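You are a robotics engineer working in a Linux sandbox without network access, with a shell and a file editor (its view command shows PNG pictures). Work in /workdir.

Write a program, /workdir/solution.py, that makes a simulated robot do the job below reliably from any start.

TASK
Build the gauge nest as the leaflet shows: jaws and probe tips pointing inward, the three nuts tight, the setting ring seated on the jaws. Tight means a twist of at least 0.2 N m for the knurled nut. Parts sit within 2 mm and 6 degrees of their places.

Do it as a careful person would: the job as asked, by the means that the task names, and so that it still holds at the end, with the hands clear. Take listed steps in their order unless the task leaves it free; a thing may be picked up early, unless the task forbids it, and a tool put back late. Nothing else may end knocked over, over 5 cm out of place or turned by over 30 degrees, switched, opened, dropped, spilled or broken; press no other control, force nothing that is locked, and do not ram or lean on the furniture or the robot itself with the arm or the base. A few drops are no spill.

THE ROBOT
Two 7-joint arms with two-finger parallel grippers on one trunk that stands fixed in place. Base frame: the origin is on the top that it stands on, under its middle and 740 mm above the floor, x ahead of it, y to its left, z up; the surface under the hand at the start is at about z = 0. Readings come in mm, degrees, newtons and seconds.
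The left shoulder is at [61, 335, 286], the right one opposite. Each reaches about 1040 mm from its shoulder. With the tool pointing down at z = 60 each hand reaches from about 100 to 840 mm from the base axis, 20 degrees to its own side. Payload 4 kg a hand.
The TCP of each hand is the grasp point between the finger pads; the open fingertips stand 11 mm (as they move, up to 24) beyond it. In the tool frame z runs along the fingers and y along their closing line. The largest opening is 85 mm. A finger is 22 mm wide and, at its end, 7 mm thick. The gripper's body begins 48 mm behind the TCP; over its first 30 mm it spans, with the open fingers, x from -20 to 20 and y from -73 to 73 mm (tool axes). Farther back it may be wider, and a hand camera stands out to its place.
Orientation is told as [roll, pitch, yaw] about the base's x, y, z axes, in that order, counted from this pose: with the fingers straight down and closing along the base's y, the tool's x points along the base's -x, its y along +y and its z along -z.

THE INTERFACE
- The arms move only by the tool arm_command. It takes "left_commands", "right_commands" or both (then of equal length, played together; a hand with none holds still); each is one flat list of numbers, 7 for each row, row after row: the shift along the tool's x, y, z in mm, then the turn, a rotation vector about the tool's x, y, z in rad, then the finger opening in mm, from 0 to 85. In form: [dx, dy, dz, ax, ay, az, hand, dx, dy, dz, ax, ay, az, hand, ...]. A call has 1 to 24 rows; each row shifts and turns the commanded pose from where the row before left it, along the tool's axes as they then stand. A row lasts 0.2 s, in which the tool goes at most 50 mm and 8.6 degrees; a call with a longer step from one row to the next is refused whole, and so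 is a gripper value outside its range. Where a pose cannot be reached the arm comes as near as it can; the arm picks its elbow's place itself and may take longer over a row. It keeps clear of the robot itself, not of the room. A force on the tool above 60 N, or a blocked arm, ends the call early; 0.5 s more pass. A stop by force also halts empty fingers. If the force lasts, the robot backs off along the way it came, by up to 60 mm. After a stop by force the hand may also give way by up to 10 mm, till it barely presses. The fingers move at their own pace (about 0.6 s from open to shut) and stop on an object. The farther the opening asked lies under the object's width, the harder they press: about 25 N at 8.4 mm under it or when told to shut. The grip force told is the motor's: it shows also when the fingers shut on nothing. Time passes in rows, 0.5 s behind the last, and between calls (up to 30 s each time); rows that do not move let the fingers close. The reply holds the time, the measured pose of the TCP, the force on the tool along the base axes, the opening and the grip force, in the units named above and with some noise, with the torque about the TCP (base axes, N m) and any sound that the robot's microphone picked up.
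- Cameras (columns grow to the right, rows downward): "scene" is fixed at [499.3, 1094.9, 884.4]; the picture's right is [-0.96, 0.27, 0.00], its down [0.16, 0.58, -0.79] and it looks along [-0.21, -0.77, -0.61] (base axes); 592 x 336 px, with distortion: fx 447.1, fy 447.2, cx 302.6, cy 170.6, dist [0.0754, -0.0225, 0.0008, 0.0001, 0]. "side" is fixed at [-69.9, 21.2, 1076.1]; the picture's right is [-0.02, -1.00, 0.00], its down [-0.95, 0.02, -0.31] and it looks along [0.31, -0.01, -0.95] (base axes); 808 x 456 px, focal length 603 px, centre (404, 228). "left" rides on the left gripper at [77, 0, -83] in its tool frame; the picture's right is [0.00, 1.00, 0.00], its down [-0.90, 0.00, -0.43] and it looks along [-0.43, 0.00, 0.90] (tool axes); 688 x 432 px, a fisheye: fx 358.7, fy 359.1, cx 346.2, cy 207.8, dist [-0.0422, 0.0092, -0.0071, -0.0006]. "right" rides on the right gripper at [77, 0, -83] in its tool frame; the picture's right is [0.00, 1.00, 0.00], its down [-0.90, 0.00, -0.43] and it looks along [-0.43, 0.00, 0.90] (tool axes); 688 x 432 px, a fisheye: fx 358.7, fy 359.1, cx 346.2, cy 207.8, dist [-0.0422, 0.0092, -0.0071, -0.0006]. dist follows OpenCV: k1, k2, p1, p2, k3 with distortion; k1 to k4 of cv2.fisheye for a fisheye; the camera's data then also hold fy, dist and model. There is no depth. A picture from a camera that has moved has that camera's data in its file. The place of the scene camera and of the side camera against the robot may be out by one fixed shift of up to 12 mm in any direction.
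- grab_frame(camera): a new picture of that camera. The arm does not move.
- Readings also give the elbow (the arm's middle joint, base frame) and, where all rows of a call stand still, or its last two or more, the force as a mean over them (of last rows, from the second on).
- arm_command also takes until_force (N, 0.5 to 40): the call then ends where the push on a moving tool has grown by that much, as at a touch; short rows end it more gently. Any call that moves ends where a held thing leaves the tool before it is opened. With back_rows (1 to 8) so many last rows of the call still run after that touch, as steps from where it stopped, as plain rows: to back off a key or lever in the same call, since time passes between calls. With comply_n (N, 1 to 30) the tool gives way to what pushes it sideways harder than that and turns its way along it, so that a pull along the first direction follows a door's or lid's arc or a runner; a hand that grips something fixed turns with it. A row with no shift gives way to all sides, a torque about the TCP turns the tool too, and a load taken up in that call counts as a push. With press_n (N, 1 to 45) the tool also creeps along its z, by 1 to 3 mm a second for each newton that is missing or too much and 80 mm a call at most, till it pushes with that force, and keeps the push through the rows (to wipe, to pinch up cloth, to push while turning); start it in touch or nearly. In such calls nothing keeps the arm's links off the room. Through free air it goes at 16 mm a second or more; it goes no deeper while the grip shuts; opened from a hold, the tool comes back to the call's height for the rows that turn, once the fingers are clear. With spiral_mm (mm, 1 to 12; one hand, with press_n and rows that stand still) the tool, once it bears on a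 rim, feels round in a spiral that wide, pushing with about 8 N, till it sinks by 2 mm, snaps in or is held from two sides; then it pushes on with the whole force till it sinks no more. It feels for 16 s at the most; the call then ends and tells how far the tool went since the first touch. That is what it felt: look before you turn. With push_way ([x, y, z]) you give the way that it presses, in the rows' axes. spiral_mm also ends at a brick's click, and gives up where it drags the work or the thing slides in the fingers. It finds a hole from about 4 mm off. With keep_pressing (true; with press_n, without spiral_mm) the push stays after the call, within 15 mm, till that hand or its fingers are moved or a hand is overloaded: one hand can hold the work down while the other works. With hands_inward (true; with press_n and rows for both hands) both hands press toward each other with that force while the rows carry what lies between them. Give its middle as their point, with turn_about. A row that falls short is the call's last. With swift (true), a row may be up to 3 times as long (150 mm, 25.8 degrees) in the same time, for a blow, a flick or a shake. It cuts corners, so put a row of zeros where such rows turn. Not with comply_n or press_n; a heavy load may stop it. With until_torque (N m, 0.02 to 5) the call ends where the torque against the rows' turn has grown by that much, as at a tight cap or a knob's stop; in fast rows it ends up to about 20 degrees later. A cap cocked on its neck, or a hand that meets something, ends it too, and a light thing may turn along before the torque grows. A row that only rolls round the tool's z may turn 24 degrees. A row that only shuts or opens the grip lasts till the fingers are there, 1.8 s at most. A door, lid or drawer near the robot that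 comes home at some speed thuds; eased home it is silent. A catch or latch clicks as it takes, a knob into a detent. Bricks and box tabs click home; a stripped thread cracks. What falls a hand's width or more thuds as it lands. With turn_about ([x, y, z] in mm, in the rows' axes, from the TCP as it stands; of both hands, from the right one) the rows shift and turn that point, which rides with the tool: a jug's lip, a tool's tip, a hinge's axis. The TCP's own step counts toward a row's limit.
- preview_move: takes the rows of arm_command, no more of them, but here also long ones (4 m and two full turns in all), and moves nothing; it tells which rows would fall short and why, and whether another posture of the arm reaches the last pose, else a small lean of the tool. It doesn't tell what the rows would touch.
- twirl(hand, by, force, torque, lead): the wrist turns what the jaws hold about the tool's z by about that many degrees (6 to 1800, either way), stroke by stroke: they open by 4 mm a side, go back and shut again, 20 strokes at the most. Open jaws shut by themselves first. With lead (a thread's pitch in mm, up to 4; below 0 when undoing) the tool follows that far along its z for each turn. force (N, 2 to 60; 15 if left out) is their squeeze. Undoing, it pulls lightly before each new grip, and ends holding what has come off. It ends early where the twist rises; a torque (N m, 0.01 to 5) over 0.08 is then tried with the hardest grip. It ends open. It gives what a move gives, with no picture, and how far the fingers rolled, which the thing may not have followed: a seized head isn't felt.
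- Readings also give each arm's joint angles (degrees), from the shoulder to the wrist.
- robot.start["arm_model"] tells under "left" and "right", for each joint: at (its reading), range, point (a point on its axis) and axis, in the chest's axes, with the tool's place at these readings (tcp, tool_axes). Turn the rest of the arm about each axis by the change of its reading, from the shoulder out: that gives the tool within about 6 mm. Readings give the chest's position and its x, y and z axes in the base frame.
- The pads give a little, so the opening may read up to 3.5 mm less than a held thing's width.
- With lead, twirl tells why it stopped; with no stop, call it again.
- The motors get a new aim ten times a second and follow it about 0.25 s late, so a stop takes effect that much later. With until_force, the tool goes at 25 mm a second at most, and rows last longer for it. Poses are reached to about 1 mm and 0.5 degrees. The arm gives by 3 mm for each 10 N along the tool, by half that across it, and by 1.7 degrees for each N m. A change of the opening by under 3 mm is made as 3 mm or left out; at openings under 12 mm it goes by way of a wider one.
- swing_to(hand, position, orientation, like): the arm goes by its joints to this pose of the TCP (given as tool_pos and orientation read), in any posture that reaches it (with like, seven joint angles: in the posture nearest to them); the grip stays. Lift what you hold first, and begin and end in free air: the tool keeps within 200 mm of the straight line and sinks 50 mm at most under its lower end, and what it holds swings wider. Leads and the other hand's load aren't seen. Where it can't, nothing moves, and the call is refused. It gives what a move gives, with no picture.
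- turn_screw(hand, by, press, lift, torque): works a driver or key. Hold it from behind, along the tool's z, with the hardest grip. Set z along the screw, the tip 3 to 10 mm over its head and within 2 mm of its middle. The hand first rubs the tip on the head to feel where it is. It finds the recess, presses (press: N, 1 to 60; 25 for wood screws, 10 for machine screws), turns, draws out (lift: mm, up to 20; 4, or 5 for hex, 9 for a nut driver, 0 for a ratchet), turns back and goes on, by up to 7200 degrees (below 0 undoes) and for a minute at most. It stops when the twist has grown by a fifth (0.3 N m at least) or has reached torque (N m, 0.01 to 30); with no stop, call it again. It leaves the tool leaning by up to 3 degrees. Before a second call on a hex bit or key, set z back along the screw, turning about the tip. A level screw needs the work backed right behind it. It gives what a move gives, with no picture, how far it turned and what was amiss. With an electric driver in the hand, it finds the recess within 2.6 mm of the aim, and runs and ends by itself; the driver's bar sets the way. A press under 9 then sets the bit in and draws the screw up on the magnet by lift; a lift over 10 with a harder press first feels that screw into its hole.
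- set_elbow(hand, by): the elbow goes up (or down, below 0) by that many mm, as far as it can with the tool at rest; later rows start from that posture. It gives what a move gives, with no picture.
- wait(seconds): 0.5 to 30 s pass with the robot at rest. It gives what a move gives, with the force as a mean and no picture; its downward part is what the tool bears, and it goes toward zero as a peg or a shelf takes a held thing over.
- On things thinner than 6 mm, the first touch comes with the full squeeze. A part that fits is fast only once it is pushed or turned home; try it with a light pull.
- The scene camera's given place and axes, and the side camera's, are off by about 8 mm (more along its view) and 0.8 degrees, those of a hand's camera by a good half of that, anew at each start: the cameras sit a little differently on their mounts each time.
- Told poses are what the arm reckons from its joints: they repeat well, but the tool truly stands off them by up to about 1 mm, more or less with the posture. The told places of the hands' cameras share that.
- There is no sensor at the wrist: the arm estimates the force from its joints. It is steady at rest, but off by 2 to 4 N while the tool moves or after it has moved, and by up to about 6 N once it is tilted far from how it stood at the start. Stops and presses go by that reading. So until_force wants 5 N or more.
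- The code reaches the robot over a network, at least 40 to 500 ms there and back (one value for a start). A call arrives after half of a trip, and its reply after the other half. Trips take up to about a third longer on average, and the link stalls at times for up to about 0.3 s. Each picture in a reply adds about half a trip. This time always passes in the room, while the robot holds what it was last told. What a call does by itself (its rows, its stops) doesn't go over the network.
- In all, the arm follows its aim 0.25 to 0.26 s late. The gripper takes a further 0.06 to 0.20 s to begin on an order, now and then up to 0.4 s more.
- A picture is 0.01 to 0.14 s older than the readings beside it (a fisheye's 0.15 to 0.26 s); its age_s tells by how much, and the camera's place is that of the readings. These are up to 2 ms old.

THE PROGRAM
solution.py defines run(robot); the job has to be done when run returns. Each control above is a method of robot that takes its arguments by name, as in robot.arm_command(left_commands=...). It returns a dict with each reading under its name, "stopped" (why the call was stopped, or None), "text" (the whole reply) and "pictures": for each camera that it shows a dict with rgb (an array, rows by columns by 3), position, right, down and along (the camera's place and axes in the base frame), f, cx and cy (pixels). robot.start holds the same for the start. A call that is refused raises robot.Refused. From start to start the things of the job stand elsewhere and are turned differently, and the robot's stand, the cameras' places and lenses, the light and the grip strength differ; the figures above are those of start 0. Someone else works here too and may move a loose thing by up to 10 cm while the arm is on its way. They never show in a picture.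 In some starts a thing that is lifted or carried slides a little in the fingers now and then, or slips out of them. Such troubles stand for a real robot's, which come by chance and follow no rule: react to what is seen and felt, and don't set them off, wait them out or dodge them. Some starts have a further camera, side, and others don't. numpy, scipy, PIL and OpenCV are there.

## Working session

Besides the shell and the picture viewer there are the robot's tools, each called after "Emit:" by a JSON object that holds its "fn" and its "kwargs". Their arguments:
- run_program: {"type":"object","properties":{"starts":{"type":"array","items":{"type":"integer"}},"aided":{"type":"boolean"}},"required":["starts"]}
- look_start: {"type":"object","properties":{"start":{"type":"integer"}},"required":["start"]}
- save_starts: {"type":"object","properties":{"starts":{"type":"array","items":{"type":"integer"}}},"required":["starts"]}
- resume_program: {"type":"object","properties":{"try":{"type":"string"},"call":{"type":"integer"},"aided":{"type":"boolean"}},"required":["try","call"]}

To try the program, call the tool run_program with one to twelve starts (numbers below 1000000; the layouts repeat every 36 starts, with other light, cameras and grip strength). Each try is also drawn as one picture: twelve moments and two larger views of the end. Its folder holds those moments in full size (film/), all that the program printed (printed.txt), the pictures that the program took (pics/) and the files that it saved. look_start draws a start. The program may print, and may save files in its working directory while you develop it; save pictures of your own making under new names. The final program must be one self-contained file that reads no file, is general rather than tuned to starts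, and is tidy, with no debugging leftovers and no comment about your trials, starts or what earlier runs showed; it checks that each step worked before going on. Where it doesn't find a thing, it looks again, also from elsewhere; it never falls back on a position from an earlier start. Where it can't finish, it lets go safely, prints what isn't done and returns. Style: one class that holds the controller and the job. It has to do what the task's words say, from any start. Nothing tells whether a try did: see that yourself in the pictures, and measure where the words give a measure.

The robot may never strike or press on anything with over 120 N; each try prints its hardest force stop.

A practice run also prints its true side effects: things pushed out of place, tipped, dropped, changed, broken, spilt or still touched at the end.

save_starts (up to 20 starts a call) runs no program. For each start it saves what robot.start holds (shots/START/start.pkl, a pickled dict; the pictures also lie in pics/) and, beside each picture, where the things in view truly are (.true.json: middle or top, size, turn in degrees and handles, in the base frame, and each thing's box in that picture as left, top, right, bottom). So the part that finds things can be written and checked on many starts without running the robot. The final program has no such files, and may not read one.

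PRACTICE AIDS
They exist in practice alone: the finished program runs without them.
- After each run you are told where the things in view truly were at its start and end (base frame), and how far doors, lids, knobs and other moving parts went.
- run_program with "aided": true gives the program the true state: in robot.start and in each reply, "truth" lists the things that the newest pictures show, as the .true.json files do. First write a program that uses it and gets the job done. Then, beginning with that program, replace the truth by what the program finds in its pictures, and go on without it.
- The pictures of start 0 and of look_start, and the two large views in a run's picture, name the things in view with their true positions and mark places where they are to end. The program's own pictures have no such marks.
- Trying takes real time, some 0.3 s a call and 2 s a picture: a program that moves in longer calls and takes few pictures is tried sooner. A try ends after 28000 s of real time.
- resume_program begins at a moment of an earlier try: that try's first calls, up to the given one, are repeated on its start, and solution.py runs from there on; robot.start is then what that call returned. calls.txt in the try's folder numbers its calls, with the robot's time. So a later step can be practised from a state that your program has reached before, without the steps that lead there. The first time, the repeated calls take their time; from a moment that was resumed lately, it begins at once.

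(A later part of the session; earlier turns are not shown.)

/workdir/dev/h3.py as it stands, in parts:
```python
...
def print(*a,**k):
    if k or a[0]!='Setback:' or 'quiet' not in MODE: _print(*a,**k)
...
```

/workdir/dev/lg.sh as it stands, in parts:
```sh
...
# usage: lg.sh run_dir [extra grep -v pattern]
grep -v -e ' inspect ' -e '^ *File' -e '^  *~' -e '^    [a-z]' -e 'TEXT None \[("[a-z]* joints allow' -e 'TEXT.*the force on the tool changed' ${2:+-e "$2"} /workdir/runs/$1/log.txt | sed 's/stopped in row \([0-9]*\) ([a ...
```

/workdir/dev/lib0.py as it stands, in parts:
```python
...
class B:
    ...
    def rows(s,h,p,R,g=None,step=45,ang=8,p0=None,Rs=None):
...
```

Emit:
{"fn": "run_program", "kwargs": {"starts": [101,102,105], "aided": true}}

```text
start 101: the program ran to its end; ended at 2545 s after 1739 calls; force stops 0; side effects: none; picture: runs/042_start101/film.png
truly, at the start (base frame, mm): stepped jaw middle [131.0, -122.0, 12.0], turned -110.0 degrees; probe cradle middle [151.0, -356.0, 18.0], turned -125.0 degrees; gauge probe middle [370.0, -690.0, 7.0], turned -24.0 degrees; stepped jaw middle [403.0, -148.0, 12.0], turned 160.0 degrees; probe cradle middle [97.0, -525.0, 18.0], turned 9.0 degrees; gauge probe middle [192.0, -494.0, 7.0], turned 136.0 degrees; stepped jaw middle [247.0, -356.0, 12.0], turned 166.0 degrees; probe cradle middle [241.0, -716.0, 18.0], turned 174.0 degrees; gauge probe middle [313.0, -469.0, 7.0], turned 179.0 degrees; setting ring middle [389.0, -382.0, 13.0], turned 101.0 degrees; knurled nut middle [446.0, -636.0, 7.0], turned -4.0 degrees; knurled nut middle [396.0, -504.0, 7.0], turned 64.0 degrees; knurled nut middle [372.0, -734.0, 7.0], turned -43.0 degrees; rubber boot middle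 [343.0, 78.0, 35.0], turned 180.0 degrees; probe rest middle [243.0, -632.0, 11.0], turned -90.0 degrees; steel ball middle [247.0, 67.0, 16.0], turned 180.0 degrees
truly, at the end (base frame, mm): stepped jaw middle [341.0, -239.0, 24.0], turned 0.0 degrees; probe cradle middle [151.0, -356.0, 18.0], turned -125.0 degrees; gauge probe middle [370.0, -690.0, 7.0], turned -24.0 degrees; stepped jaw middle [262.0, -284.0, 24.0], turned -120.0 degrees; probe cradle middle [97.0, -525.0, 18.0], turned 9.0 degrees; gauge probe middle [192.0, -494.0, 7.0], turned 136.0 degrees; stepped jaw middle [262.0, -193.0, 24.0], turned 120.0 degrees; probe cradle middle [241.0, -716.0, 18.0], turned 174.0 degrees; gauge probe middle [313.0, -469.0, 7.0], turned 179.0 degrees; setting ring middle [389.0, -382.0, 13.0], turned 101.0 degrees; knurled nut middle [256.0, -294.0, 33.0], turned 140.0 degrees; knurled nut middle [256.0, -183.0, 33.0], turned 72.0 degrees; knurled nut middle [352.0, -238.0, 33.0], turned 20.0 degrees; roller middle [78.0, 762.0, 16.0], turned -90.0 degrees; roller middle [78.0, 795.0, 16.0], turned -90.0 degrees; roller middle [78.0, 828.0, 16.0], turned -90.0 degrees
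Not done: 3 x fit a cradle; 3 x fit a probe; 1 x fit a ring

start 102: the program ran to its end; ended at 2577 s after 1739 calls; force stops 0; side effects: none; picture: runs/042_start102/film.png
truly, at the start (base frame, mm): stepped jaw middle [192.0, 318.0, 12.0], turned -35.0 degrees; probe cradle middle [121.0, -153.0, 18.0], turned 86.0 degrees; gauge probe middle [382.0, 20.0, 7.0], turned -87.0 degrees; stepped jaw middle [499.0, 349.0, 12.0], turned -149.0 degrees; probe cradle middle [64.0, 173.0, 18.0], turned -154.0 degrees; gauge probe middle [396.0, -274.0, 7.0], turned -58.0 degrees; stepped jaw middle [162.0, 236.0, 12.0], turned -140.0 degrees; probe cradle middle [471.0, -191.0, 18.0], turned 172.0 degrees; gauge probe middle [293.0, -346.0, 7.0], turned -112.0 degrees; setting ring middle [243.0, 0.0, 13.0], turned -80.0 degrees; knurled nut middle [389.0, -108.0, 7.0], turned -34.0 degrees; knurled nut middle [329.0, 46.0, 7.0], turned -49.0 degrees; knurled nut middle [392.0, -200.0, 7.0], turned 75.0 degrees; leaflet middle [565.0, 70.0, 133.0], turned -94.0 degrees; rubber boot middle [343.0, 478.0, 35.0], turned 180.0 degrees; leaflet middle [537.0, 650.0, 133.0], turned -90.0 degrees
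truly, at the end (base frame, mm): stepped jaw middle [340.0, 162.0, 24.0], turned 0.0 degrees; probe cradle middle [121.0, -153.0, 18.0], turned 86.0 degrees; gauge probe middle [382.0, 20.0, 7.0], turned -87.0 degrees; stepped jaw middle [262.0, 116.0, 24.0], turned -120.0 degrees; probe cradle middle [64.0, 173.0, 18.0], turned -154.0 degrees; gauge probe middle [396.0, -274.0, 7.0], turned -58.0 degrees; stepped jaw middle [262.0, 207.0, 24.0], turned 120.0 degrees; probe cradle middle [471.0, -191.0, 18.0], turned 172.0 degrees; gauge probe middle [293.0, -346.0, 7.0], turned -112.0 degrees; setting ring middle [243.0, 0.0, 13.0], turned -80.0 degrees; knurled nut middle [256.0, 106.0, 33.0], turned -64.0 degrees; knurled nut middle [256.0, 217.0, 33.0], turned -66.0 degrees; knurled nut middle [352.0, 162.0, 33.0], turned 176.0 degrees; probe rest middle [243.0, -232.0, 11.0], turned -90.0 degrees; cage ring middle [353.0, 687.0, 6.0], turned 180.0 degrees; steel ball middle [179.0, 503.0, 16.0], turned 180.0 degrees
Not done: 3 x fit a cradle; 3 x fit a probe; 1 x fit a ring

start 105: the program ran to its end; ended at 1666 s after 1227 calls; force stops 0; side effects: none; picture: runs/042_start105/film.png
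truly, at the start (base frame, mm): stepped jaw middle [417.0, -327.0, 12.0], turned 157.0 degrees; probe cradle middle [277.0, -967.0, 18.0], turned 65.0 degrees; gauge probe middle [314.0, -1074.0, 7.0], turned -127.0 degrees; stepped jaw middle [324.0, -306.0, 12.0], turned 23.0 degrees; probe cradle middle [456.0, -616.0, 18.0], turned -75.0 degrees; gauge probe middle [425.0, -751.0, 7.0], turned 121.0 degrees; stepped jaw middle [159.0, -577.0, 12.0], turned 139.0 degrees; probe cradle middle [368.0, -631.0, 18.0], turned 89.0 degrees; gauge probe middle [514.0, -957.0, 7.0], turned -110.0 degrees; setting ring middle [267.0, -725.0, 13.0], turned -8.0 degrees; knurled nut middle [411.0, -902.0, 7.0], turned -128.0 degrees; knurled nut middle [441.0, -1038.0, 7.0], turned -144.0 degrees; knurled nut middle [93.0, -706.0, 7.0], turned 66.0 degrees; leaflet middle [587.0, 0.0, 133.0], turned -90.0 degrees; rubber boot middle [393.0, -172.0, 35.0], turned 180.0 degrees; cage ring middle [403.0, 37.0, 6.0], turned 180.0 degrees
truly, at the end (base frame, mm): stepped jaw middle [311.0, -443.0, 24.0], turned 120.0 degrees; probe cradle middle [277.0, -967.0, 18.0], turned 65.0 degrees; gauge probe middle [314.0, -1074.0, 7.0], turned -127.0 degrees; stepped jaw middle [391.0, -488.0, 24.0], turned 0.0 degrees; probe cradle middle [456.0, -616.0, 18.0], turned -75.0 degrees; gauge probe middle [425.0, -751.0, 7.0], turned 121.0 degrees; stepped jaw middle [312.0, -534.0, 24.0], turned -120.0 degrees; probe cradle middle [368.0, -631.0, 18.0], turned 89.0 degrees; gauge probe middle [514.0, -957.0, 7.0], turned -110.0 degrees; setting ring middle [267.0, -725.0, 13.0], turned -8.0 degrees; knurled nut middle [306.0, -433.0, 33.0], turned -160.0 degrees; knurled nut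 middle [306.0, -544.0, 33.0], turned 124.0 degrees; knurled nut middle [402.0, -488.0, 33.0], turned 102.0 degrees; thumb nut middle [253.0, 545.0, 7.0], turned 180.0 degrees; probe rest middle [293.0, -882.0, 11.0], turned -90.0 degrees
Not done: 3 x fit a cradle; 3 x fit a probe; 1 x fit a ring
```

```bash
cd /workdir; for s in 101 102 105; do echo "=== $s"; grep -E "RUN|NIP|SETBACK" runs/042_start$s/log.txt | sed 's/  */ /g' | cut -c1-260; done
```

```text
=== 101
[220 615s] RUN [-63, -120, -178, 124, 69, 15, -42, -99, -157, 146, 89, 48, 40, 40] None
[458 884s] NIP False right 20.4 14 [31, 30, 29, 29, 28, 27, 26, 26, 26, 25, 24, 24, 23, 23] [ -7. 33. -32. 130. 39. 27. 103.]
[464 903s] RUN [23, 23, 23] None
[634 1094s] NIP True right 20.5 10 [23, 23, 23, 23, 22, 21, 21, 21, 20, 20] [-11. 34. -37. 130. 44. 29. 98.]
[717 1334s] RUN [4, -53, -102, -159, 143, 86, 30, -26, -81, -134, 169, 112, 99, 98] None
[955 1600s] NIP False right 20.5 14 [91, 90, 89, 88, 87, 87, 86, 85, 94, 77, 77, 77, 77, 77] [ 39. 24. 1. 142. -2. 14. 64.]
[961 1620s] RUN [77, 77, 77] None
[1199 1884s] NIP False right 20.8 14 [76, 76, 76, 76, 75, 75, 75, 75, 75, 74, 74, 74, 74, 74] [ 36. 25. -2. 142. 3. 14. 59.]
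[1205 1904s] RUN [74, 74, 74] None
[1375 2093s] NIP True right 20.8 10 [74, 73, 73, 73, 73, 73, 73, 73, 72, 72] [ 34. 25. -5. 142. 5. 14. 56.]
[1476 2379s] RUN [69, 16, -41, -98, -155, 148, 91, 34, -21, -72, -131, 172, 151, 151] None
[1612 2531s] NIP True left 20.8 8 [145, 144, 144, 143, 142, 141, 141, 140] [71. 62. -6. 52. 5. 67. 65.]
=== 102
[183 513s] RUN [-157, 146, 91, 35, -21, -76, -133, 169, 110, 52, -6, -45, -50, -50] None
[370 734s] NIP True left 22.5 11 [-52, -53, -54, -55, -56, -57, -58, -64, -64, -64, -64] [ 43. 28. -8. 133. 11. 20. 79.]
[453 988s] RUN [109, 51, -6, -61, -116, -172, 135, 78, 22, -35, -91, -147, -166, -166] None
[691 1267s] NIP False left 22.5 14 [-167, -168, -169, -170, -171, -172, -173, -173, -174, -175, -175, -176, -177, -177] [ 27. 30. -4. 125. 5. 25. -14.]
[697 1288s] RUN [-177, -177, -177] None
[935 1565s] NIP False left 22.7 14 [-178, -178, -179, -179, -180, -180, 180, 179, 179, 179, 179, 178, 178, 178] [ 27. 31. -3. 124. 3. 25. -12.]
[941 1586s] RUN [178, 178, 178] None
[1111 1782s] NIP True left 22.7 10 [178, 177, 177, 176, 176, 176, 176, 176, 176, 176] [ 27. 31. -3. 125. 4. 25. -13.]
[1195 2045s] RUN [-148, 154, 98, 46, -11, -71, -129, 174, 117, 59, 4, -42, -49, -50] None
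[1433 2335s] NIP False left 22.7 14 [-53, -54, -55, -57, -57, -58, -59, -60, -60, -61, -61, -62, -62, -63] [-21. 62. -86. 145. 76. 65. -40.]
[1439 2356s] RUN [-63, -63, -63] None
[1609 2559s] NIP True left 22.7 10 [-63, -64, -64, -64, -65, -65, -65, -66, -66, -66] [-21. 67. -90. 144. 75. 71. -32.]
=== 105
[164 392s] RUN [24, -33, -89, -147, 155, 105, 47, -12, -69, -127, 177, 122, 114, 113] None
[351 572s] NIP True right 21.6 11 [109, 108, 108, 107, 106, 106, 105, 104, 103, 103, 102] [-22. 33. 4. 118. -5. 29. 10.]
[434 803s] RUN [106, 49, -9, -68, -126, 175, 118, 60, 3, -54, -110, -147, -150, -151] None
[604 966s] NIP True right 21.7 10 [-156, -156, -155, -156, -157, -157, -158, -159, -159, -160] [-15. 25. 8. 140. -12. 16. -46.]
[700 1219s] RUN [44, -13, -70, -125, 178, 120, 64, 7, -49, -105, -163, 142, 142, 142] None
[938 1449s] NIP False right 21.7 14 [139, 138, 137, 137, 134, 133, 133, 132, 132, 131, 130, 130, 129, 129] [-38. 29. 6. 129. -8. 23. -90.]
[944 1467s] RUN [129, 129, 129] None
[1131 1648s] NIP True right 21.8 11 [128, 128, 127, 127, 127, 126, 126, 125, 125, 125, 124] [-36. 29. 8. 129. -11. 23. -87.]
```

```bash
cd /workdir && cat > dev/nipsum.py <<'EOF'
import sys,re,numpy as np
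np.set_printoptions(linewidth=200)
for f in sys.argv[1:]:
    print('==',f); rows=[]; head=None
    def flush():
        if head and rows:
            R=np.array(rows); idle=R[:,:5].mean()
            print(head[:40],'idle %.0f sd %.0f'%(idle,R[:,:5].std()),'| by angle',(R[:,6:16].mean(0)-idle).round().astype(int),'| max',(R[:,6:16].max(1)-idle).round().astype(int))
    for l in open(f):
        if 'NIP' in l: flush(); head=l.strip(); rows=[]
        elif l.startswith('     ['): rows.append([int(x) for x in re.findall(r'-?\d+',l)])
    flush()
EOF
python3 dev/nipsum.py runs/042_start10{1,2,5}/log.txt; grep -A11 "NIP True right 21.7 10" runs/042_start105/log.txt | sed 's/  */ /g'
```

```text
== runs/042_start101/log.txt
[458 884s] NIP False right 20.4 14 [31,  idle 5 sd 7 | by angle [ 4  6 17 16 17 12 10  7  4 15] | max [24 19 25 21 24 35 21 26 29 32 22 24 22 22]
[634 1094s] NIP True right 20.5 10 [23,  idle 5 sd 7 | by angle [ 6  1  8 22 27 20 18 20 10  1] | max [28 38 34 10 30 38 28 34 38 28]
[955 1600s] NIP False right 20.5 14 [91, idle 8 sd 7 | by angle [ 9 12 13 11 14 12 13  9 10 12] | max [32 31 23 24 29 25 20 20 38 36 23 24 17  8]
[1199 1884s] NIP False right 20.8 14 [76 idle 7 sd 8 | by angle [10  8  4  2 11 21 16 12 11  7] | max [19 24 22 26 22  8 21 32 14 39 29 37 16 26]
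[1375 2093s] NIP True right 20.8 10 [74, idle 8 sd 7 | by angle [15  8  6  2  3 18 22 19 16 13] | max [30 28 23 36 18 17 22 32 38 29]
[1612 2531s] NIP True left 20.8 8 [145,  idle -9 sd 8 | by angle [ 8  6 19 28 25 21 21 15  6  3] | max [32 26 15 23 32 35 44 33]
== runs/042_start102/log.txt
[370 734s] NIP True left 22.5 11 [-52, - idle -1 sd 8 | by angle [14 14 17 13  8 10  7 13 11 14] | max [20 19 33 22 19 26 31 43 22 25 25]
[691 1267s] NIP False left 22.5 14 [-167 idle 1 sd 7 | by angle [14 10  9  4  2  3 11 17 19 17] | max [15 31 24 26 34 19 14 19 31 32 29 29 32 30]
[935 1565s] NIP False left 22.7 14 [-178 idle 2 sd 6 | by angle [ 9 18 18 16 11  7  0  1 19 21] | max [26 23 35 31 23 27 31 12 24 28 31 33 15 24]
[1111 1782s] NIP True left 22.7 10 [178, idle -3 sd 5 | by angle [ 3 13 24 20 18 14 10  4  7 21] | max [29 37 28 23 26 28 31 29 31 25]
[1433 2335s] NIP False left 22.7 14 [-53 idle 4 sd 8 | by angle [12 15 12 12  5  3  5 13 19 20] | max [28 24 18 24 25 25 45 34 29 26 34 20 31 29]
[1609 2559s] NIP True left 22.7 10 [-63, idle 1 sd 6 | by angle [ 9 19 21 16 14  7  2  7 11 20] | max [22 18 22 23 28 27 21 39 30 30]
== runs/042_start105/log.txt
[351 572s] NIP True right 21.6 11 [109,  idle -6 sd 7 | by angle [ 7  7  6  6 13 22 18 15 11  9] | max [19 24 27 23 38 27 19 21 24 30 30]
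[604 966s] NIP True right 21.7 10 [-156, idle -2 sd 6 | by angle [-1  3 12 21 19 16 12 18  1  8] | max [32 28 32 29 18 27 22 37 25 26]
[938 1449s] NIP False right 21.7 14 [139 idle -5 sd 7 | by angle [13 11  8  5 11 15 20 18 11  7] | max [26 32 19 24 41 31 32 33 29 26 16 19 19 26]
[1131 1648s] NIP True right 21.8 11 [128 idle -3 sd 7 | by angle [22 14 14  9  7  1 11 19 17 17] | max [16 23 33 30 22 27 26 30 31 37 28]
[604 966s] NIP True right 21.7 10 [-156, -156, -155, -156, -157, -157, -158, -159, -159, -160] [-15. 25. 8. 140. -12. 16. -46.]
 [ 8 2 8 -4 -3] -6 [-5 19 17 19 19 30 12 9 10 25] 0
 [ 0 -2 -5 -8 -6] -16 [-11 8 17 18 6 4 16 8 11 26] 15
 [ 2 -5 -1 -4 -2] -20 [-14 -9 23 23 20 17 11 30 -10 9] -1
 [ -6 -2 3 -10 -5] -1 [-10 12 12 27 17 0 9 4 -8 19] 9
 [ 2 -13 -8 -10 6] -15 [ 16 -15 14 7 11 2 9 3 -18 -5] -7
 [-2 0 5 0 10] -2 [ 6 -4 2 13 19 21 7 25 -5 -7] -6
 [ -4 -13 -6 -7 3] -22 [-5 1 13 20 17 1 1 7 3 5] 0
 [ -1 3 5 -13 -4] -7 [ 2 2 5 15 25 25 3 35 4 -11] -7
 [ 3 -11 -5 -1 -2] 4 [-3 0 9 23 11 21 11 23 5 2] 0
 [ -8 4 -12 -2 -3] -21 [ -9 -6 -19 24 16 18 13 13 -6 -4] -4
[607 969s] sits nut 0.6
```

```bash
cd /workdir && grep -A14 "NIP False right 20.5 14" runs/042_start101/log.txt | sed 's/  */ /g' | cut -c1-120; grep -A11 "NIP True left 22.5 11" runs/042_start102/log.txt | sed 's/  */ /g' | cut -c1-120; grep TEXT runs/042_start10{1,2,5}/log.txt | grep -v -e 'joints allow' -e 'force on the tool changed' | cut -c1-260 | head -20
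```

```text
[955 1600s] NIP False right 20.5 14 [91, 90, 89, 88, 87, 87, 86, 85, 94, 77, 77, 77, 77, 77] [ 39. 24. 1. 142. -2. 14. 6
 [14 24 20 13 17] 25 [40 30 30 10 23 22 17 27 31 40] 18
 [ 7 14 15 7 17] 19 [35 34 39 26 18 21 19 11 28 36] 17
 [21 8 14 9 19] 15 [30 31 30 25 25 23 14 13 24 18] 2
 [ 2 9 7 4 -2] -5 [25 32 25 21 22 12 5 10 18 30] 12
 [16 6 -6 -2 11] 9 [14 37 26 33 27 23 25 12 8 33] 4
 [-2 -4 12 9 9] 2 [-9 17 25 17 19 16 26 19 21 33] 14
 [16 21 9 5 -3] 4 [-6 18 15 28 18 3 10 0 9 18] 6
 [ 8 7 6 0 12] 1 [10 12 18 20 22 24 28 20 10 12] 12
 [4 6 5 5 7] 12 [16 6 29 27 29 28 46 28 25 17] 5
 [ 5 10 11 -4 13] 11 [44 28 26 17 12 14 35 31 33 9] 13
 [10 13 -2 9 7] 4 [23 19 23 22 31 25 19 24 22 16] 9
 [15 13 14 10 14] 1 [ 4 9 7 15 32 28 26 29 13 13] 16
 [ 14 9 10 2 -12] -19 [ 2 -1 6 11 17 25 25 17 10 6] 10
 [10 4 9 6 4] 5 [16 9 1 -1 16 16 11 9 3 7] 4
[370 734s] NIP True left 22.5 11 [-52, -53, -54, -55, -56, -57, -58, -64, -64, -64, -64] [ 43. 28. -8. 133. 11. 20. 79.]
 [ 6 9 -6 -13 -2] 3 [19 13 5 2 2 4 10 14 16 18] 4
 [-8 -2 -1 3 9] 11 [18 10 9 3 -8 -6 9 12 18 14] 5
 [10 8 9 18 14] 22 [32 26 18 13 -2 9 17 31 26 22] 10
 [ 4 -8 -11 -1 -4] -5 [21 19 18 0 0 -5 -6 8 16 5] -12
 [ -9 -13 -6 -12 -11] -8 [ 10 5 11 3 6 -10 -6 17 18 1] -2
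 [ 0 4 -8 -2 -9] -7 [10 21 23 14 15 16 4 15 25 23] 4
 [ 8 4 -3 12 8] 3 [18 17 15 14 3 -5 3 8 30 25] -2
 [-1 -4 5 12 10] 6 [ 13 27 25 25 19 42 6 31 -13 10] 6
 [ -6 -11 -1 -3 6] -1 [ 3 0 21 12 18 20 6 6 -10 10] 0
 [ 2 -7 -5 -2 -4] -3 [ 5 3 15 24 12 16 12 -1 -9 7] -3
 [-1 0 -2 -9 -6] -9 [-1 8 24 22 16 21 14 -5 -1 16] 4
runs/042_start102/log.txt:[316 672s]    TEXT stopped in row 1 (left hand): the held thing left the tool; the comman []
runs/042_start102/log.txt:[1353 2241s]    TEXT  [('left hand out of reach, approached as far as the arm can', 'row 1 (row 1: joint 4 at its end (1 is at the shoulder); short by 3.0 mm and 4.0 degrees)')]
runs/042_start102/log.txt:[1529 2468s]    TEXT  [('left hand out of reach, approached as far as the arm can', 'row 1 (row 1: joint 4 at its end (1 is at the shoulder); short by 3.0 mm and 4.0 degrees)')]
```

```bash
cd /workdir && for r in 016 019 020; do echo "== $r"; tail -n 12 runs/${r}_start0/log.txt | cut -c1-420; done; sed -n 1935,1962p runs/020_start0/solution.py | cut -c1-330; ls runs | sed -n '/^033/,/^040/p' | tr '\n' ' '; for r in 033 034 035 036 037 038 039 040; do echo "== $r"; grep -v '^\[' runs/${r}_start87/log.txt 2>/dev/null | grep -v -e File -e '^  ' | cut -c1-230 | head -16; done
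```

```text
== 016
slow 12 24.5 [11, 3, 9, 19, 4] [17, 8, 17, 23, 32, 24, 17, 8, 23, 12] (-41.0, [26.0, 40.0])
slow 12 24.8 [8, 10, 0, 1, -7] [16, 3, 3, 24, 21, 16, 6, 20, 37, 40] (-42.0, [26.0, 40.0])
slow 12 24.9 [21, 12, 17, 12, 18] [27, 5, 2, 29, 39, 18, 27, 13, 15, 22] (-43.0, [26.0, 40.0])
fast 7 29 (-43.0, [26.0, 40.0])
fast 7 40 (-43.0, [26.0, 40.0])
fast 7 20 (-43.0, [26.0, 40.0])
fast 20 58 (-44.0, [26.0, 40.0])
fast 20 17 (-45.0, [26.0, 40.0])
twirl 0.2 the twist at the wrist rose to the torque asked for ['fingers rolled: 29.0', 'strokes: 2', 'stopped: the twist at the wrist rose to the torque asked for'] (-47.0, [26.0, 40.0])
twirl 0.25 the twist at the wrist rose to the torque asked for ['fingers rolled: 2.0', 'strokes: 2', 'stopped: the twist at the wrist rose to the torque asked for'] (-47.0, [26.0, 40.0])
twirl 0.3 the twist at the wrist rose to the torque asked for ['fingers rolled: 1.0', 'strokes: 2', 'stopped: the twist at the wrist rose to the torque asked for'] (-47.0, [26.0, 40.0])
twirl 0.4 None ['fingers rolled: 60.0', 'strokes: 1'] (-49.0, [26.0, 40.0])
== 019
off [ 0.1  0.4  0.3 -0.2  0.1 -0.1]
start (-33.0, [26.0, 40.0])
shut [(-39, 24.3), (-40, 24.8), (-41, 24.4), (-42, 24.8)]
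 undo [-40, 10]
w12 [(-38, 24.9), (-40, 25.3), (-41, 24.9), (-41, 24.9), (-42, 24.8)]
 undo [-41, 10]
w12 fast [(-39, 24.6), (-39, 24.8), (-40, 24.6), (-40, 24.9), (-41, 24.7)]
twirl None 7.0 (-46.0, [26.0, 40.0])
twirl None 6.5 (-48.0, [26.0, 40.0])
twirl None 6.9 (-49.0, [26.0, 40.0])
twirl None 7.0 (-51.0, [26.0, 40.0])
twirl None 6.7 (-52.0, [26.0, 40.0])
== 020
start (-33.0, [26.0, 40.0])
centre 4 [-39, -39, -39, -40]
centre 6 [-40, -41, -41]
centre 8 [-41, -42, -42]
 undo [-41, 11]
twirl 25 -1.5 -24.0 6.1s None [ 0.  -0.3  0.2 18.3] w38.4
twirl 25 -1.5 -39.0 6.1s None [ 0.1  0.2  0.1 18.1] w38.4
twirl 60 -1.5 -39.0 5.5s None [-0.2  0.2  0.  18.3] w38.4
twirl 60 -1.5 -39.0 5.7s None [ 0.2  0.3  0.2 17.8] w38.4
twirl 60 0.5 -39.0 5.8s None [-0.2  0.2 -0.5 18.1] w38.4
twirl 60 0.5 -39.0 5.8s None [-0.5  0.   0.1 18.2] w38.4
twirl 60 2.5 -41.0 5.8s None [ 0.8 -0.1 -0.7 18.1] w38.4
    seat=s.plate@plan.place
    log('off',six(seat@turn(Z,STROKE/2)@hold,s.tool('right')))
    def yaw():
        r=robot.grab_frame(camera='right'); T=r['truth']; T=T['things'] if isinstance(T,dict) else T
        t=min((t for t in T if t['name']=='knurled nut'),key=lambda t:np.linalg.norm(np.array(t['centre'][:2])-seat[:2,3])); return t['yaw'],t['foot_top_z']
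    M=lambda:round(100*s.reading['right_wrist_torque'][2])
    log('start',yaw())
    def stroke(w,way,n=10,deg=58,hold=hold):
        fw=[np.radians([0,0,0,0,0,way*deg/n])]*n
        s.move(seat@turn(Z,way*deg/2)@hold); s.grip(w); s.send(fw,turn_about=inverse(hold)[:3,3].tolist()); f=s.reading['right_gripper_force']; s.aim['right']=seat@turn(Z,-way*deg/2)@hold; s.grip(34); return int(yaw()[0])
    def undo():
        o=[]
        while len(o)<14 and (not o or o[-1]<-36): o.append(stroke(12,-1,24))
        log(' undo',o)
    def tw(force,hold,by=36):
        s.move(seat@turn(Z,by/2)@hold); t=s.reading['time']; r=robot.twirl(hand='right',by=by,force=force,torque=1); s.reading=r; s.aim['right']=s.tool('right'); o=six(seat@hold,s.tool('right'))[[0,1,2,5]]; w=s.width('right'); s.grip(34)
        return f"{yaw()[0]} {r['time']-t:.1f}s {r['stopped']} {o} w{w}"
    mid=fitting_hold('nut')
    log('centre 4',[stroke(12,1,15,36,shift(z=-1.5)@mid) for _ in range(4)])
    log('centre 6',[stroke(12,1,15,36,shift(z=.5)@mid) for _ in range(3)])
    log('centre 8',[stroke(12,1,15,36,shift(z=2.5)@mid) for _ in range(3)])
    undo()
    for f,z in ((25,-1.5),(25,-1.5),(60,-1.5),(60,-1.5),(60,.5),(60,.5),(60,2.5)): log('twirl',f,z,tw(f,shift(z=z)@mid))
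    s.lift(70)
033_start86 034_start86 035_start87 036_start87 037_start87 038_start87 039_start87 040_start87 == 033
== 034
== 035
EXP y0 -75
firm [-2, -3, -3, -3] 22.8
idle back -8.5 8.5 fwd -7.6 8.7
curve [(-12, 3, 21), (-6, 8, 11), (0, 17, 4), (6, 17, -3), (12, 15, -2), (18, 16, -4), (24, 15, -11), (30, 14, -16), (36, 15, -9), (42, 14, -8), (48, 14, -5), (54, 15, -9), (60, 14, -9), (66, 14, -5)]
~~~~~^^
KeyError: 'end'

== 036
EXP y0 -75
slow4 -2 [-3, -3, -3, -4, -4, -5, -5, -5] 22.8 [ 2.  0. -1.] 
per8 -3 [-3, -3, -4, -4, -4, -4, -4, -5] 18.1 [-0.  0. -0.] [-0.3 -0.1  0.2  0.3 -0.4  0.2]
per15 -2 [-3, -3, -3, -3, -4, -8, -8, -8] 16.7 [ 1.  1. -2.] [-0.7 -0.3 -0.1 -0.  -0.2  0.1]
per20 -2 ['row 1 steps farther than a row can; nothing moved'] 16.7 [ 2. -0. -1.] [-0.7 -0.3 -0.1 -0.  -0.2  0.1]
swift -2 [-3, -4, -4] 20.8 [ 2.  0. -0.] [-0.5 -0.4  0.2 -0.1  0.2 -0.2]
swift29 -2 ['row 1 steps farther than a row can; nothing moved'] 16.4 [ 1. -2. -1.] [-0.5 -0.4  0.2 -0.1  0.2 -0.2]
y+6 0 [-2, -3, -3, 0] 23.2 [-21. -16.   4.] [-0.5 -0.4  0.2 -0.1  0.2 -0.2]
y-6 0 [-1, -7, -7, -8] 23.2 [20. 10.  1.] [-0.5 -0.4  0.2 -0.1  0.2 -0.2]
y+9 -2 [-2, -3, -2, -3] 22.7 [-17. -13.   2.] [-0.5 -0.4  0.2 -0.1  0.2 -0.2]
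y-9 -2 [-2, -2, -3, -8] 22.6 [17. 20.  4.] [-0.5 -0.4  0.2 -0.1  0.2 -0.2]
~~~~~^^
KeyError: 'end'

== 037
EXP y0 -75
thumb 4 6 4 yaw 0 None [-0.3  0.3  0.3 -0.1  0.1 -0.2] w 85.3
thumb 4 6 4 yaw 0 None [-0.3  0.3 -0.  -0.1  0.2 -0.2] w 85.3
thumb 6 6 4 yaw 0 None [ 0.2  0.2  0.1  0.1 -0.  -0.1] w 85.5
thumb 6 6 4 yaw 0 None [-0.3  0.6 -0.5  0.1  0.1  0.1] w 85.5
thumb 8 6 4 yaw 0 None [ 0.3 -0.1 -0.3  0.1  0.2  0. ] w 85.5
thumb 8 6 4 yaw 0 None [-0.1  0.5 -0.  -0.   0.3  0. ] w 85.5
thumb 8 6 4 yaw 0 None [-0.3  0.6 -0.4 -0.1 -0.  -0.2] w 85.5
reset -2
thumb 8 6 4 yaw -2 None [-0.8 -0.5 -0.1 -0.  -0.   0.1] w 85.5
thumb 8 6 4 yaw -2 None [-0.6 -0.7  0.3  0.1 -0.1  0.1] w 85.5
thumb 8 6 4 yaw -2 None [-1.1 -0.9 -0.3 -0.1 -0.   0. ] w 85.5
~~~~~^^
KeyError: 'end'

== 038
EXP y0 -76
thumb 3 0 0 0 yaw 0 None [-0.5 -0.1  0.5 -0.1 -0.  -0.2] w 0.0
thumb 3 0 0 0 yaw 0 None [0.6 0.  0.2 0.1 0.1 0.1] w 0.0
thumb 5 0 0 0 yaw 0 None [ 0.3  0.3 -0.   0.2  0.2 -0.1] w 0.0
thumb 5 0 0 0 yaw 0 None [-0.   0.3  0.2 -0.   0.2  0. ] w 0.0
thumb 6.5 0 0 0 yaw -1 None [ 0.   0.7  0.5 -0.  -0.1  0.1] w 0.0
thumb 6.5 0 0 0 yaw -1 None [ 0.4  0.7 -0.5  0.1 -0.   0.2] w 0.0
thumb 6.5 0 0 0 yaw -1 None [ 0.6  0.5 -0.4  0.2 -0.   0. ] w 0.0
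reset -1
thumb 4 12 0 0 yaw -1 None [-0.3 -0.3  0.2  0.2  0.2 -0.2] w 12.5
thumb 4 12 0 0 yaw -1 None [ 0.5 -0.5 -0.1 -0.1  0.1  0. ] w 12.5
thumb 6 12 0 0 yaw -1 None [-0.3 -0.2 -0.1 -0.   0.1  0. ] w 12.7
thumb 6 12 0 0 yaw -1 None [-0.5 -0.8  0.   0.1 -0.   0. ] w 12.7
reset -1
thumb 5 0 0 90 yaw -2 None [ 9.   0.8 -0.5  0.   0.9  0. ] w 0.0
thumb 5 0 0 90 yaw -2 None [ 2.1  0.9 -0.8 -0.1  0.1  0. ] w 0.0
== 039
EXP y0 -77
thumb 10 0 0 0 0 yaw 0 None [ 0.2 -0.8  0.  -0.  -0.1 -0.2]
thumb 10 0 0 0 15 yaw -3 None [-0.4  0.2 -0.6 -0.1 -0.2 -0.1]
thumb 14 0 0 0 0 yaw -3 None [-0.2 -0.6  0.1 -0.  -0.1  0.1]
thumb 14 0 0 0 15 yaw -4 None [-0.6 -0.9  0.  -0.  -0.1  0. ]
reset 0
thumb 9 0 0 90 0 yaw -1 None [ 1.4  0.9 -0.5 -0.2 -0.   0.2]
thumb 9 0 0 90 15 yaw -2 None [ 2.2  1.2 -0.4 -0.1 -0.   0.1]
thumb 13 0 0 90 0 yaw -2 None [-4.3 -3.  -3.1  0.6 -0.3  0.1]
thumb 13 0 0 90 15 yaw -3 None [ 0.8 -1.6 -0.2  0.1  0.2  0.1]
~~~~~^^
KeyError: 'end'

== 040
EXP y0 -75
{} -2 [-3, -4, -5, -6, -6, -7, -8]
{'a': 28, 'b': -28} -2 [-22, -22, -23, -23, -23]
{'xo': 2.5} -2 [-3, -4, -9, -9, -11]
{'xo': -3, 'a': 12, 'b': -12} -2 [-2, -3, -3, -4, -4]
{'zo': 3} -2 [-3, -4, -5, -6, -7]
{'zo': -2.5} -3 [-4, -5, -6, -7, -8]
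{'yo': 3.5} -2 [-3, -4, -5, -6, -7]
{'yo': -3.5} -2 [-3, -4, -5, -5, -6]
{'drift': 3.5} -2 [-3, -4, -5, -6, -6]
{'drift': -3.5} -2 [-3, -4, -5, -6, -7]
{'tilt': 6} -2 [-3, -4, -5, -6, -7]
{} -2 [-3, -4, -5, -6, -7, -7, -8]
~~~~~^^
KeyError: 'end'
```

```bash
cd /workdir && for s in 103 108 109; do echo "== $s"; cat runs/041_start$s/printed.txt; ls runs/041_start$s/pics | wc -l; done; sed -n 1604,1650p final_041.py; awk 'length>120{print FILENAME":"FNR": "$0}' src/*.py; grep -n PIN_TOP src/*.py
```

```text
== 103
Setback: a nut lies otherwise than it seemed from afar
Setback: a nut slipped out of the fingers
Setback: no way to grasp a nut
Setback: a cradle slipped out of the fingers
Setback: no way to grasp a probe
Setback: a ring slipped out of the fingers
Setback: a cradle has left its seat
The gauge nest is built.
178
== 108
Setback: a nut slipped out of the fingers
Setback: a nut slipped out of the fingers
Setback: a probe is no longer where it was seen
Setback: a cradle has left its seat
Setback: a cradle is no longer where it was seen
Setback: not found: a cradle
The gauge nest is built.
246
== 109
Setback: a jaw slipped out of the fingers
Setback: a jaw slipped out of the fingers
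Setback: a cradle slipped out of the fingers
The gauge nest is built.
150
                    self.follow_up(view)
        if self.missing():
            self.patience -= 12
            raise Setback('not found: a ' + ', a '.join(self.missing()))

    def seat_score(self, part, views):
        """How well the views show a part in its very place; None if they do not show that place."""
        views, shape = [self.screened(view, part) for view in views], SHAPES[part.kind]
        if max(seen_edges(view, shape, part.pose).share for view in views) < 0.35:
            return None
        x, support = fit_edges(lambda x: [(view, shape, part.pose @ nudge(x)) for view in views],
                               (2, 2, 2, 3, 3, 3), (4, 3, 2, 2))
        if part.kind == 'probe' and lacks_mark(views, 'probe', part.pose @ nudge(x)):
            return 0.0
        return support * (np.linalg.norm(x[:3]) < 3.5 and np.linalg.norm(x[3:]) < 6)

    def sits(self, part, views):
        score = self.seat_score(part, views)
        return score is None or score > 0.48

    def check_free_seats(self, views):
        """Lists missing parts that turn out to have dropped right into their seats."""
        for kind in self.missing():
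            for seat, stand in itertools.product(self.free_seats(kind), (NUT_START, 3, 0) if kind == 'nut' else (0,)):
                part = new_part(kind, shift(z=stand) @ self.plate @ seats_of(kind)[seat])
                if kind in self.missing() and seat in self.free_seats(kind) and (self.seat_score(part, views) or 0) > 0.58:
                    part.seat = seat
                    self.parts.append(part)

    def review(self):
        """Checks the fitted parts from two sides, unless a nut holds them; one that has moved counts as lost there."""
        views, clamped = [], [part.seat for part in self.parts if part.tight]
        for _ in range(2):
            views += filter(None, [self.inspect(self.plate[:3, 3], 290, views)])
        for part in self.parts:
            fast = part.kind in ('jaw', 'nut') and part.seat in clamped
            if views and part.seat is not None and not fast and not self.sits(part, views):
                self.give_up_on(part, f'a {part.kind} has left its seat')
        self.reviewed = True

    def give_up_on(self, part, reason):
        self.forget(part)
        self.lost_at = foot_of(part.pose)
        raise Setback(reason)

    # ---- planning grasps

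src/b_shape1.py:135:         solids.append(solid_of(box_corners((-11.7, 11.7), (side * (half + 0.3), side * (half + 8)), (tip - 40, tip + 1))))
src/d_arm.py:61:     bend = np.degrees(np.arccos(np.clip((reach ** 2 - arm.upper ** 2 - arm.fore ** 2) / (2 * arm.upper * arm.fore), -1, 1)))
src/d_arm.py:74:             wrist = np.degrees([np.arctan2(side * rest[1, 2], side * rest[0, 2]), side * np.arccos(np.clip(rest[2, 2], -1, 1)),
src/f_find.py:61:             x, support = fit_edges(lambda x: [(view, PLATE_RIM, shift(*middle + x))], (10, 10, 10), (20, 12, 8, 5, 3, 2))
src/f_find.py:182:     return shift(*on_level(view, project(view, middle) + slides[scores.argmax()], middle[2]) - middle) @ pose, scores.max()
src/f_find.py:196:         yield slid(view, kind, shift(*on_level(view, px, mark[2]) - mark) @ turn(Z, yaw) @ rest, 4 if kind == 'probe' else 13)
src/f_find.py:222:     return float(ramp(np.maximum(colour, view.clipped)[inside].mean(), 0.4, 0.85) * ramp(ground[around].mean(), 0.2, 0.5))
src/f_find.py:262:     """Poses and scores for a part that seems to be at this pose in one view, but may lean or lie on top of something."""
src/f_grasp.py:11:     return Record(axis=axis, width=width, enough=enough, cost=cost, points=np.vstack([box_corners(*p) for p in patches]))
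src/f_grasp.py:32:     'jaw': Record(holds=[fitting_hold(2.5, 22, along, yaw, 2 * abs(along)) for along in (-2, 6, -10) for yaw in (0, 180)],
src/f_grasp.py:111:     costs = way.cost + 0.4 * abs(tilt) + np.abs(lever) + 0.2 * np.abs(slides) + 40 * (1 - np.minimum(count / way.enough, 1))
src/f_grasp.py:154:         blocked = np.mean([relief[cells_of(corners + share * line)][:, 0] > level + 2 for share in np.linspace(0.2, 1, 9)])
src/g_motion.py:89:             stopped = self.call(self.robot.swing_to, hand=hand, position=goal[:3, 3].tolist(), orientation=angles.tolist(),
src/g_motion.py:115:         joints = np.vstack([postures(arm, shift(*arm.shoulder[:2], 320) @ turn(Z, side * pan) @ shift(out) @ DOWN, (0, -15, 15))[0]
src/g_motion.py:167:         costs = (np.abs(swivels) + np.maximum(45 - gaps, 0) + np.maximum(25 - room, 0) + 3 * np.maximum(joints[:, 0] - 95, 0)
src/g_motion.py:292:         x, support = fit_edges(lambda x: [(view, PLATE, self.plate @ nudge(x))], (1, 1, 0.4, 0.15, 0.15, 0.4), (4, 3, 2, 2))
src/h_stock.py:26:         return [other for other in others if other.kind == find.kind and np.linalg.norm(spot(other) - spot(find)) < reach]
src/h_stock.py:31:         return not any(reaches_into(part, other) or reaches_into(other, part) for other in self.parts if other.seat is not None)
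src/h_stock.py:82:             if merit > max(score + (-0.1 if leaning else 0.04), DOUBTFUL) and (score < DOUBTFUL or not lie_alike(kind, pose, resting)):
src/h_stock.py:114:             return self.plate[:3, 3] - 200 * Y if self.calibrated else self.arms[self.hand].shoulder * [1, 0.5, 0] + 250 * X
src/h_stock.py:183:                 if kind in self.missing() and seat in self.free_seats(kind) and (self.seat_score(part, views) or 0) > 0.58:
src/i_job.py:22:         unseen = hidden(corners_of(part.kind, part.pose), (hover_over(goal) @ self.mount[hand])[:3, 3], neighbours).mean()
src/i_job.py:80:         awkward = {h: 4 * np.maximum(np.abs(np.linalg.norm(spots[:, :2] - self.arms[h].shoulder[:2], axis=1) - 500) - 150, 0)
src/i_job.py:85:                  + 4 * walled + awkward[hand] + np.min([awkward[h] + 150 * (h != hand) for h in fitters or HANDS], axis=0))
src/i_job.py:123:         for way, touch in itertools.product(drag_ways(part.kind, part.pose, relief), touches(part.kind, part.pose, relief)):
src/i_job.py:207:         One picture tells little of its distance, so for a small slide the likeliest place on its line of sight is taken.
src/i_job.py:216:             x, support = fit_edges(lambda x: [(view, shape, view.tool @ placed(x))], (2, 0.5, 1.5, 2, 1), (7, 4, 3, 2, 2))
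src/i_job.py:269:         steps, openings = [STILL, *forward, STILL, *np.negative(forward)], [NUT_WIDTH - 6] * 8 + [self.opening[self.hand]] * 8
src/i_job.py:351:             stuck = [part for part in parts if len(self.misses_on(part)) >= 2 and part.score >= 0.7 and len(part.views) > 1]
src/b_shape1.py:4:STUD_CIRCLE, STUD_TOP, DOWEL_CIRCLE, PIN_TOP = 64.0, 35.0, 36.0, 21.0
```

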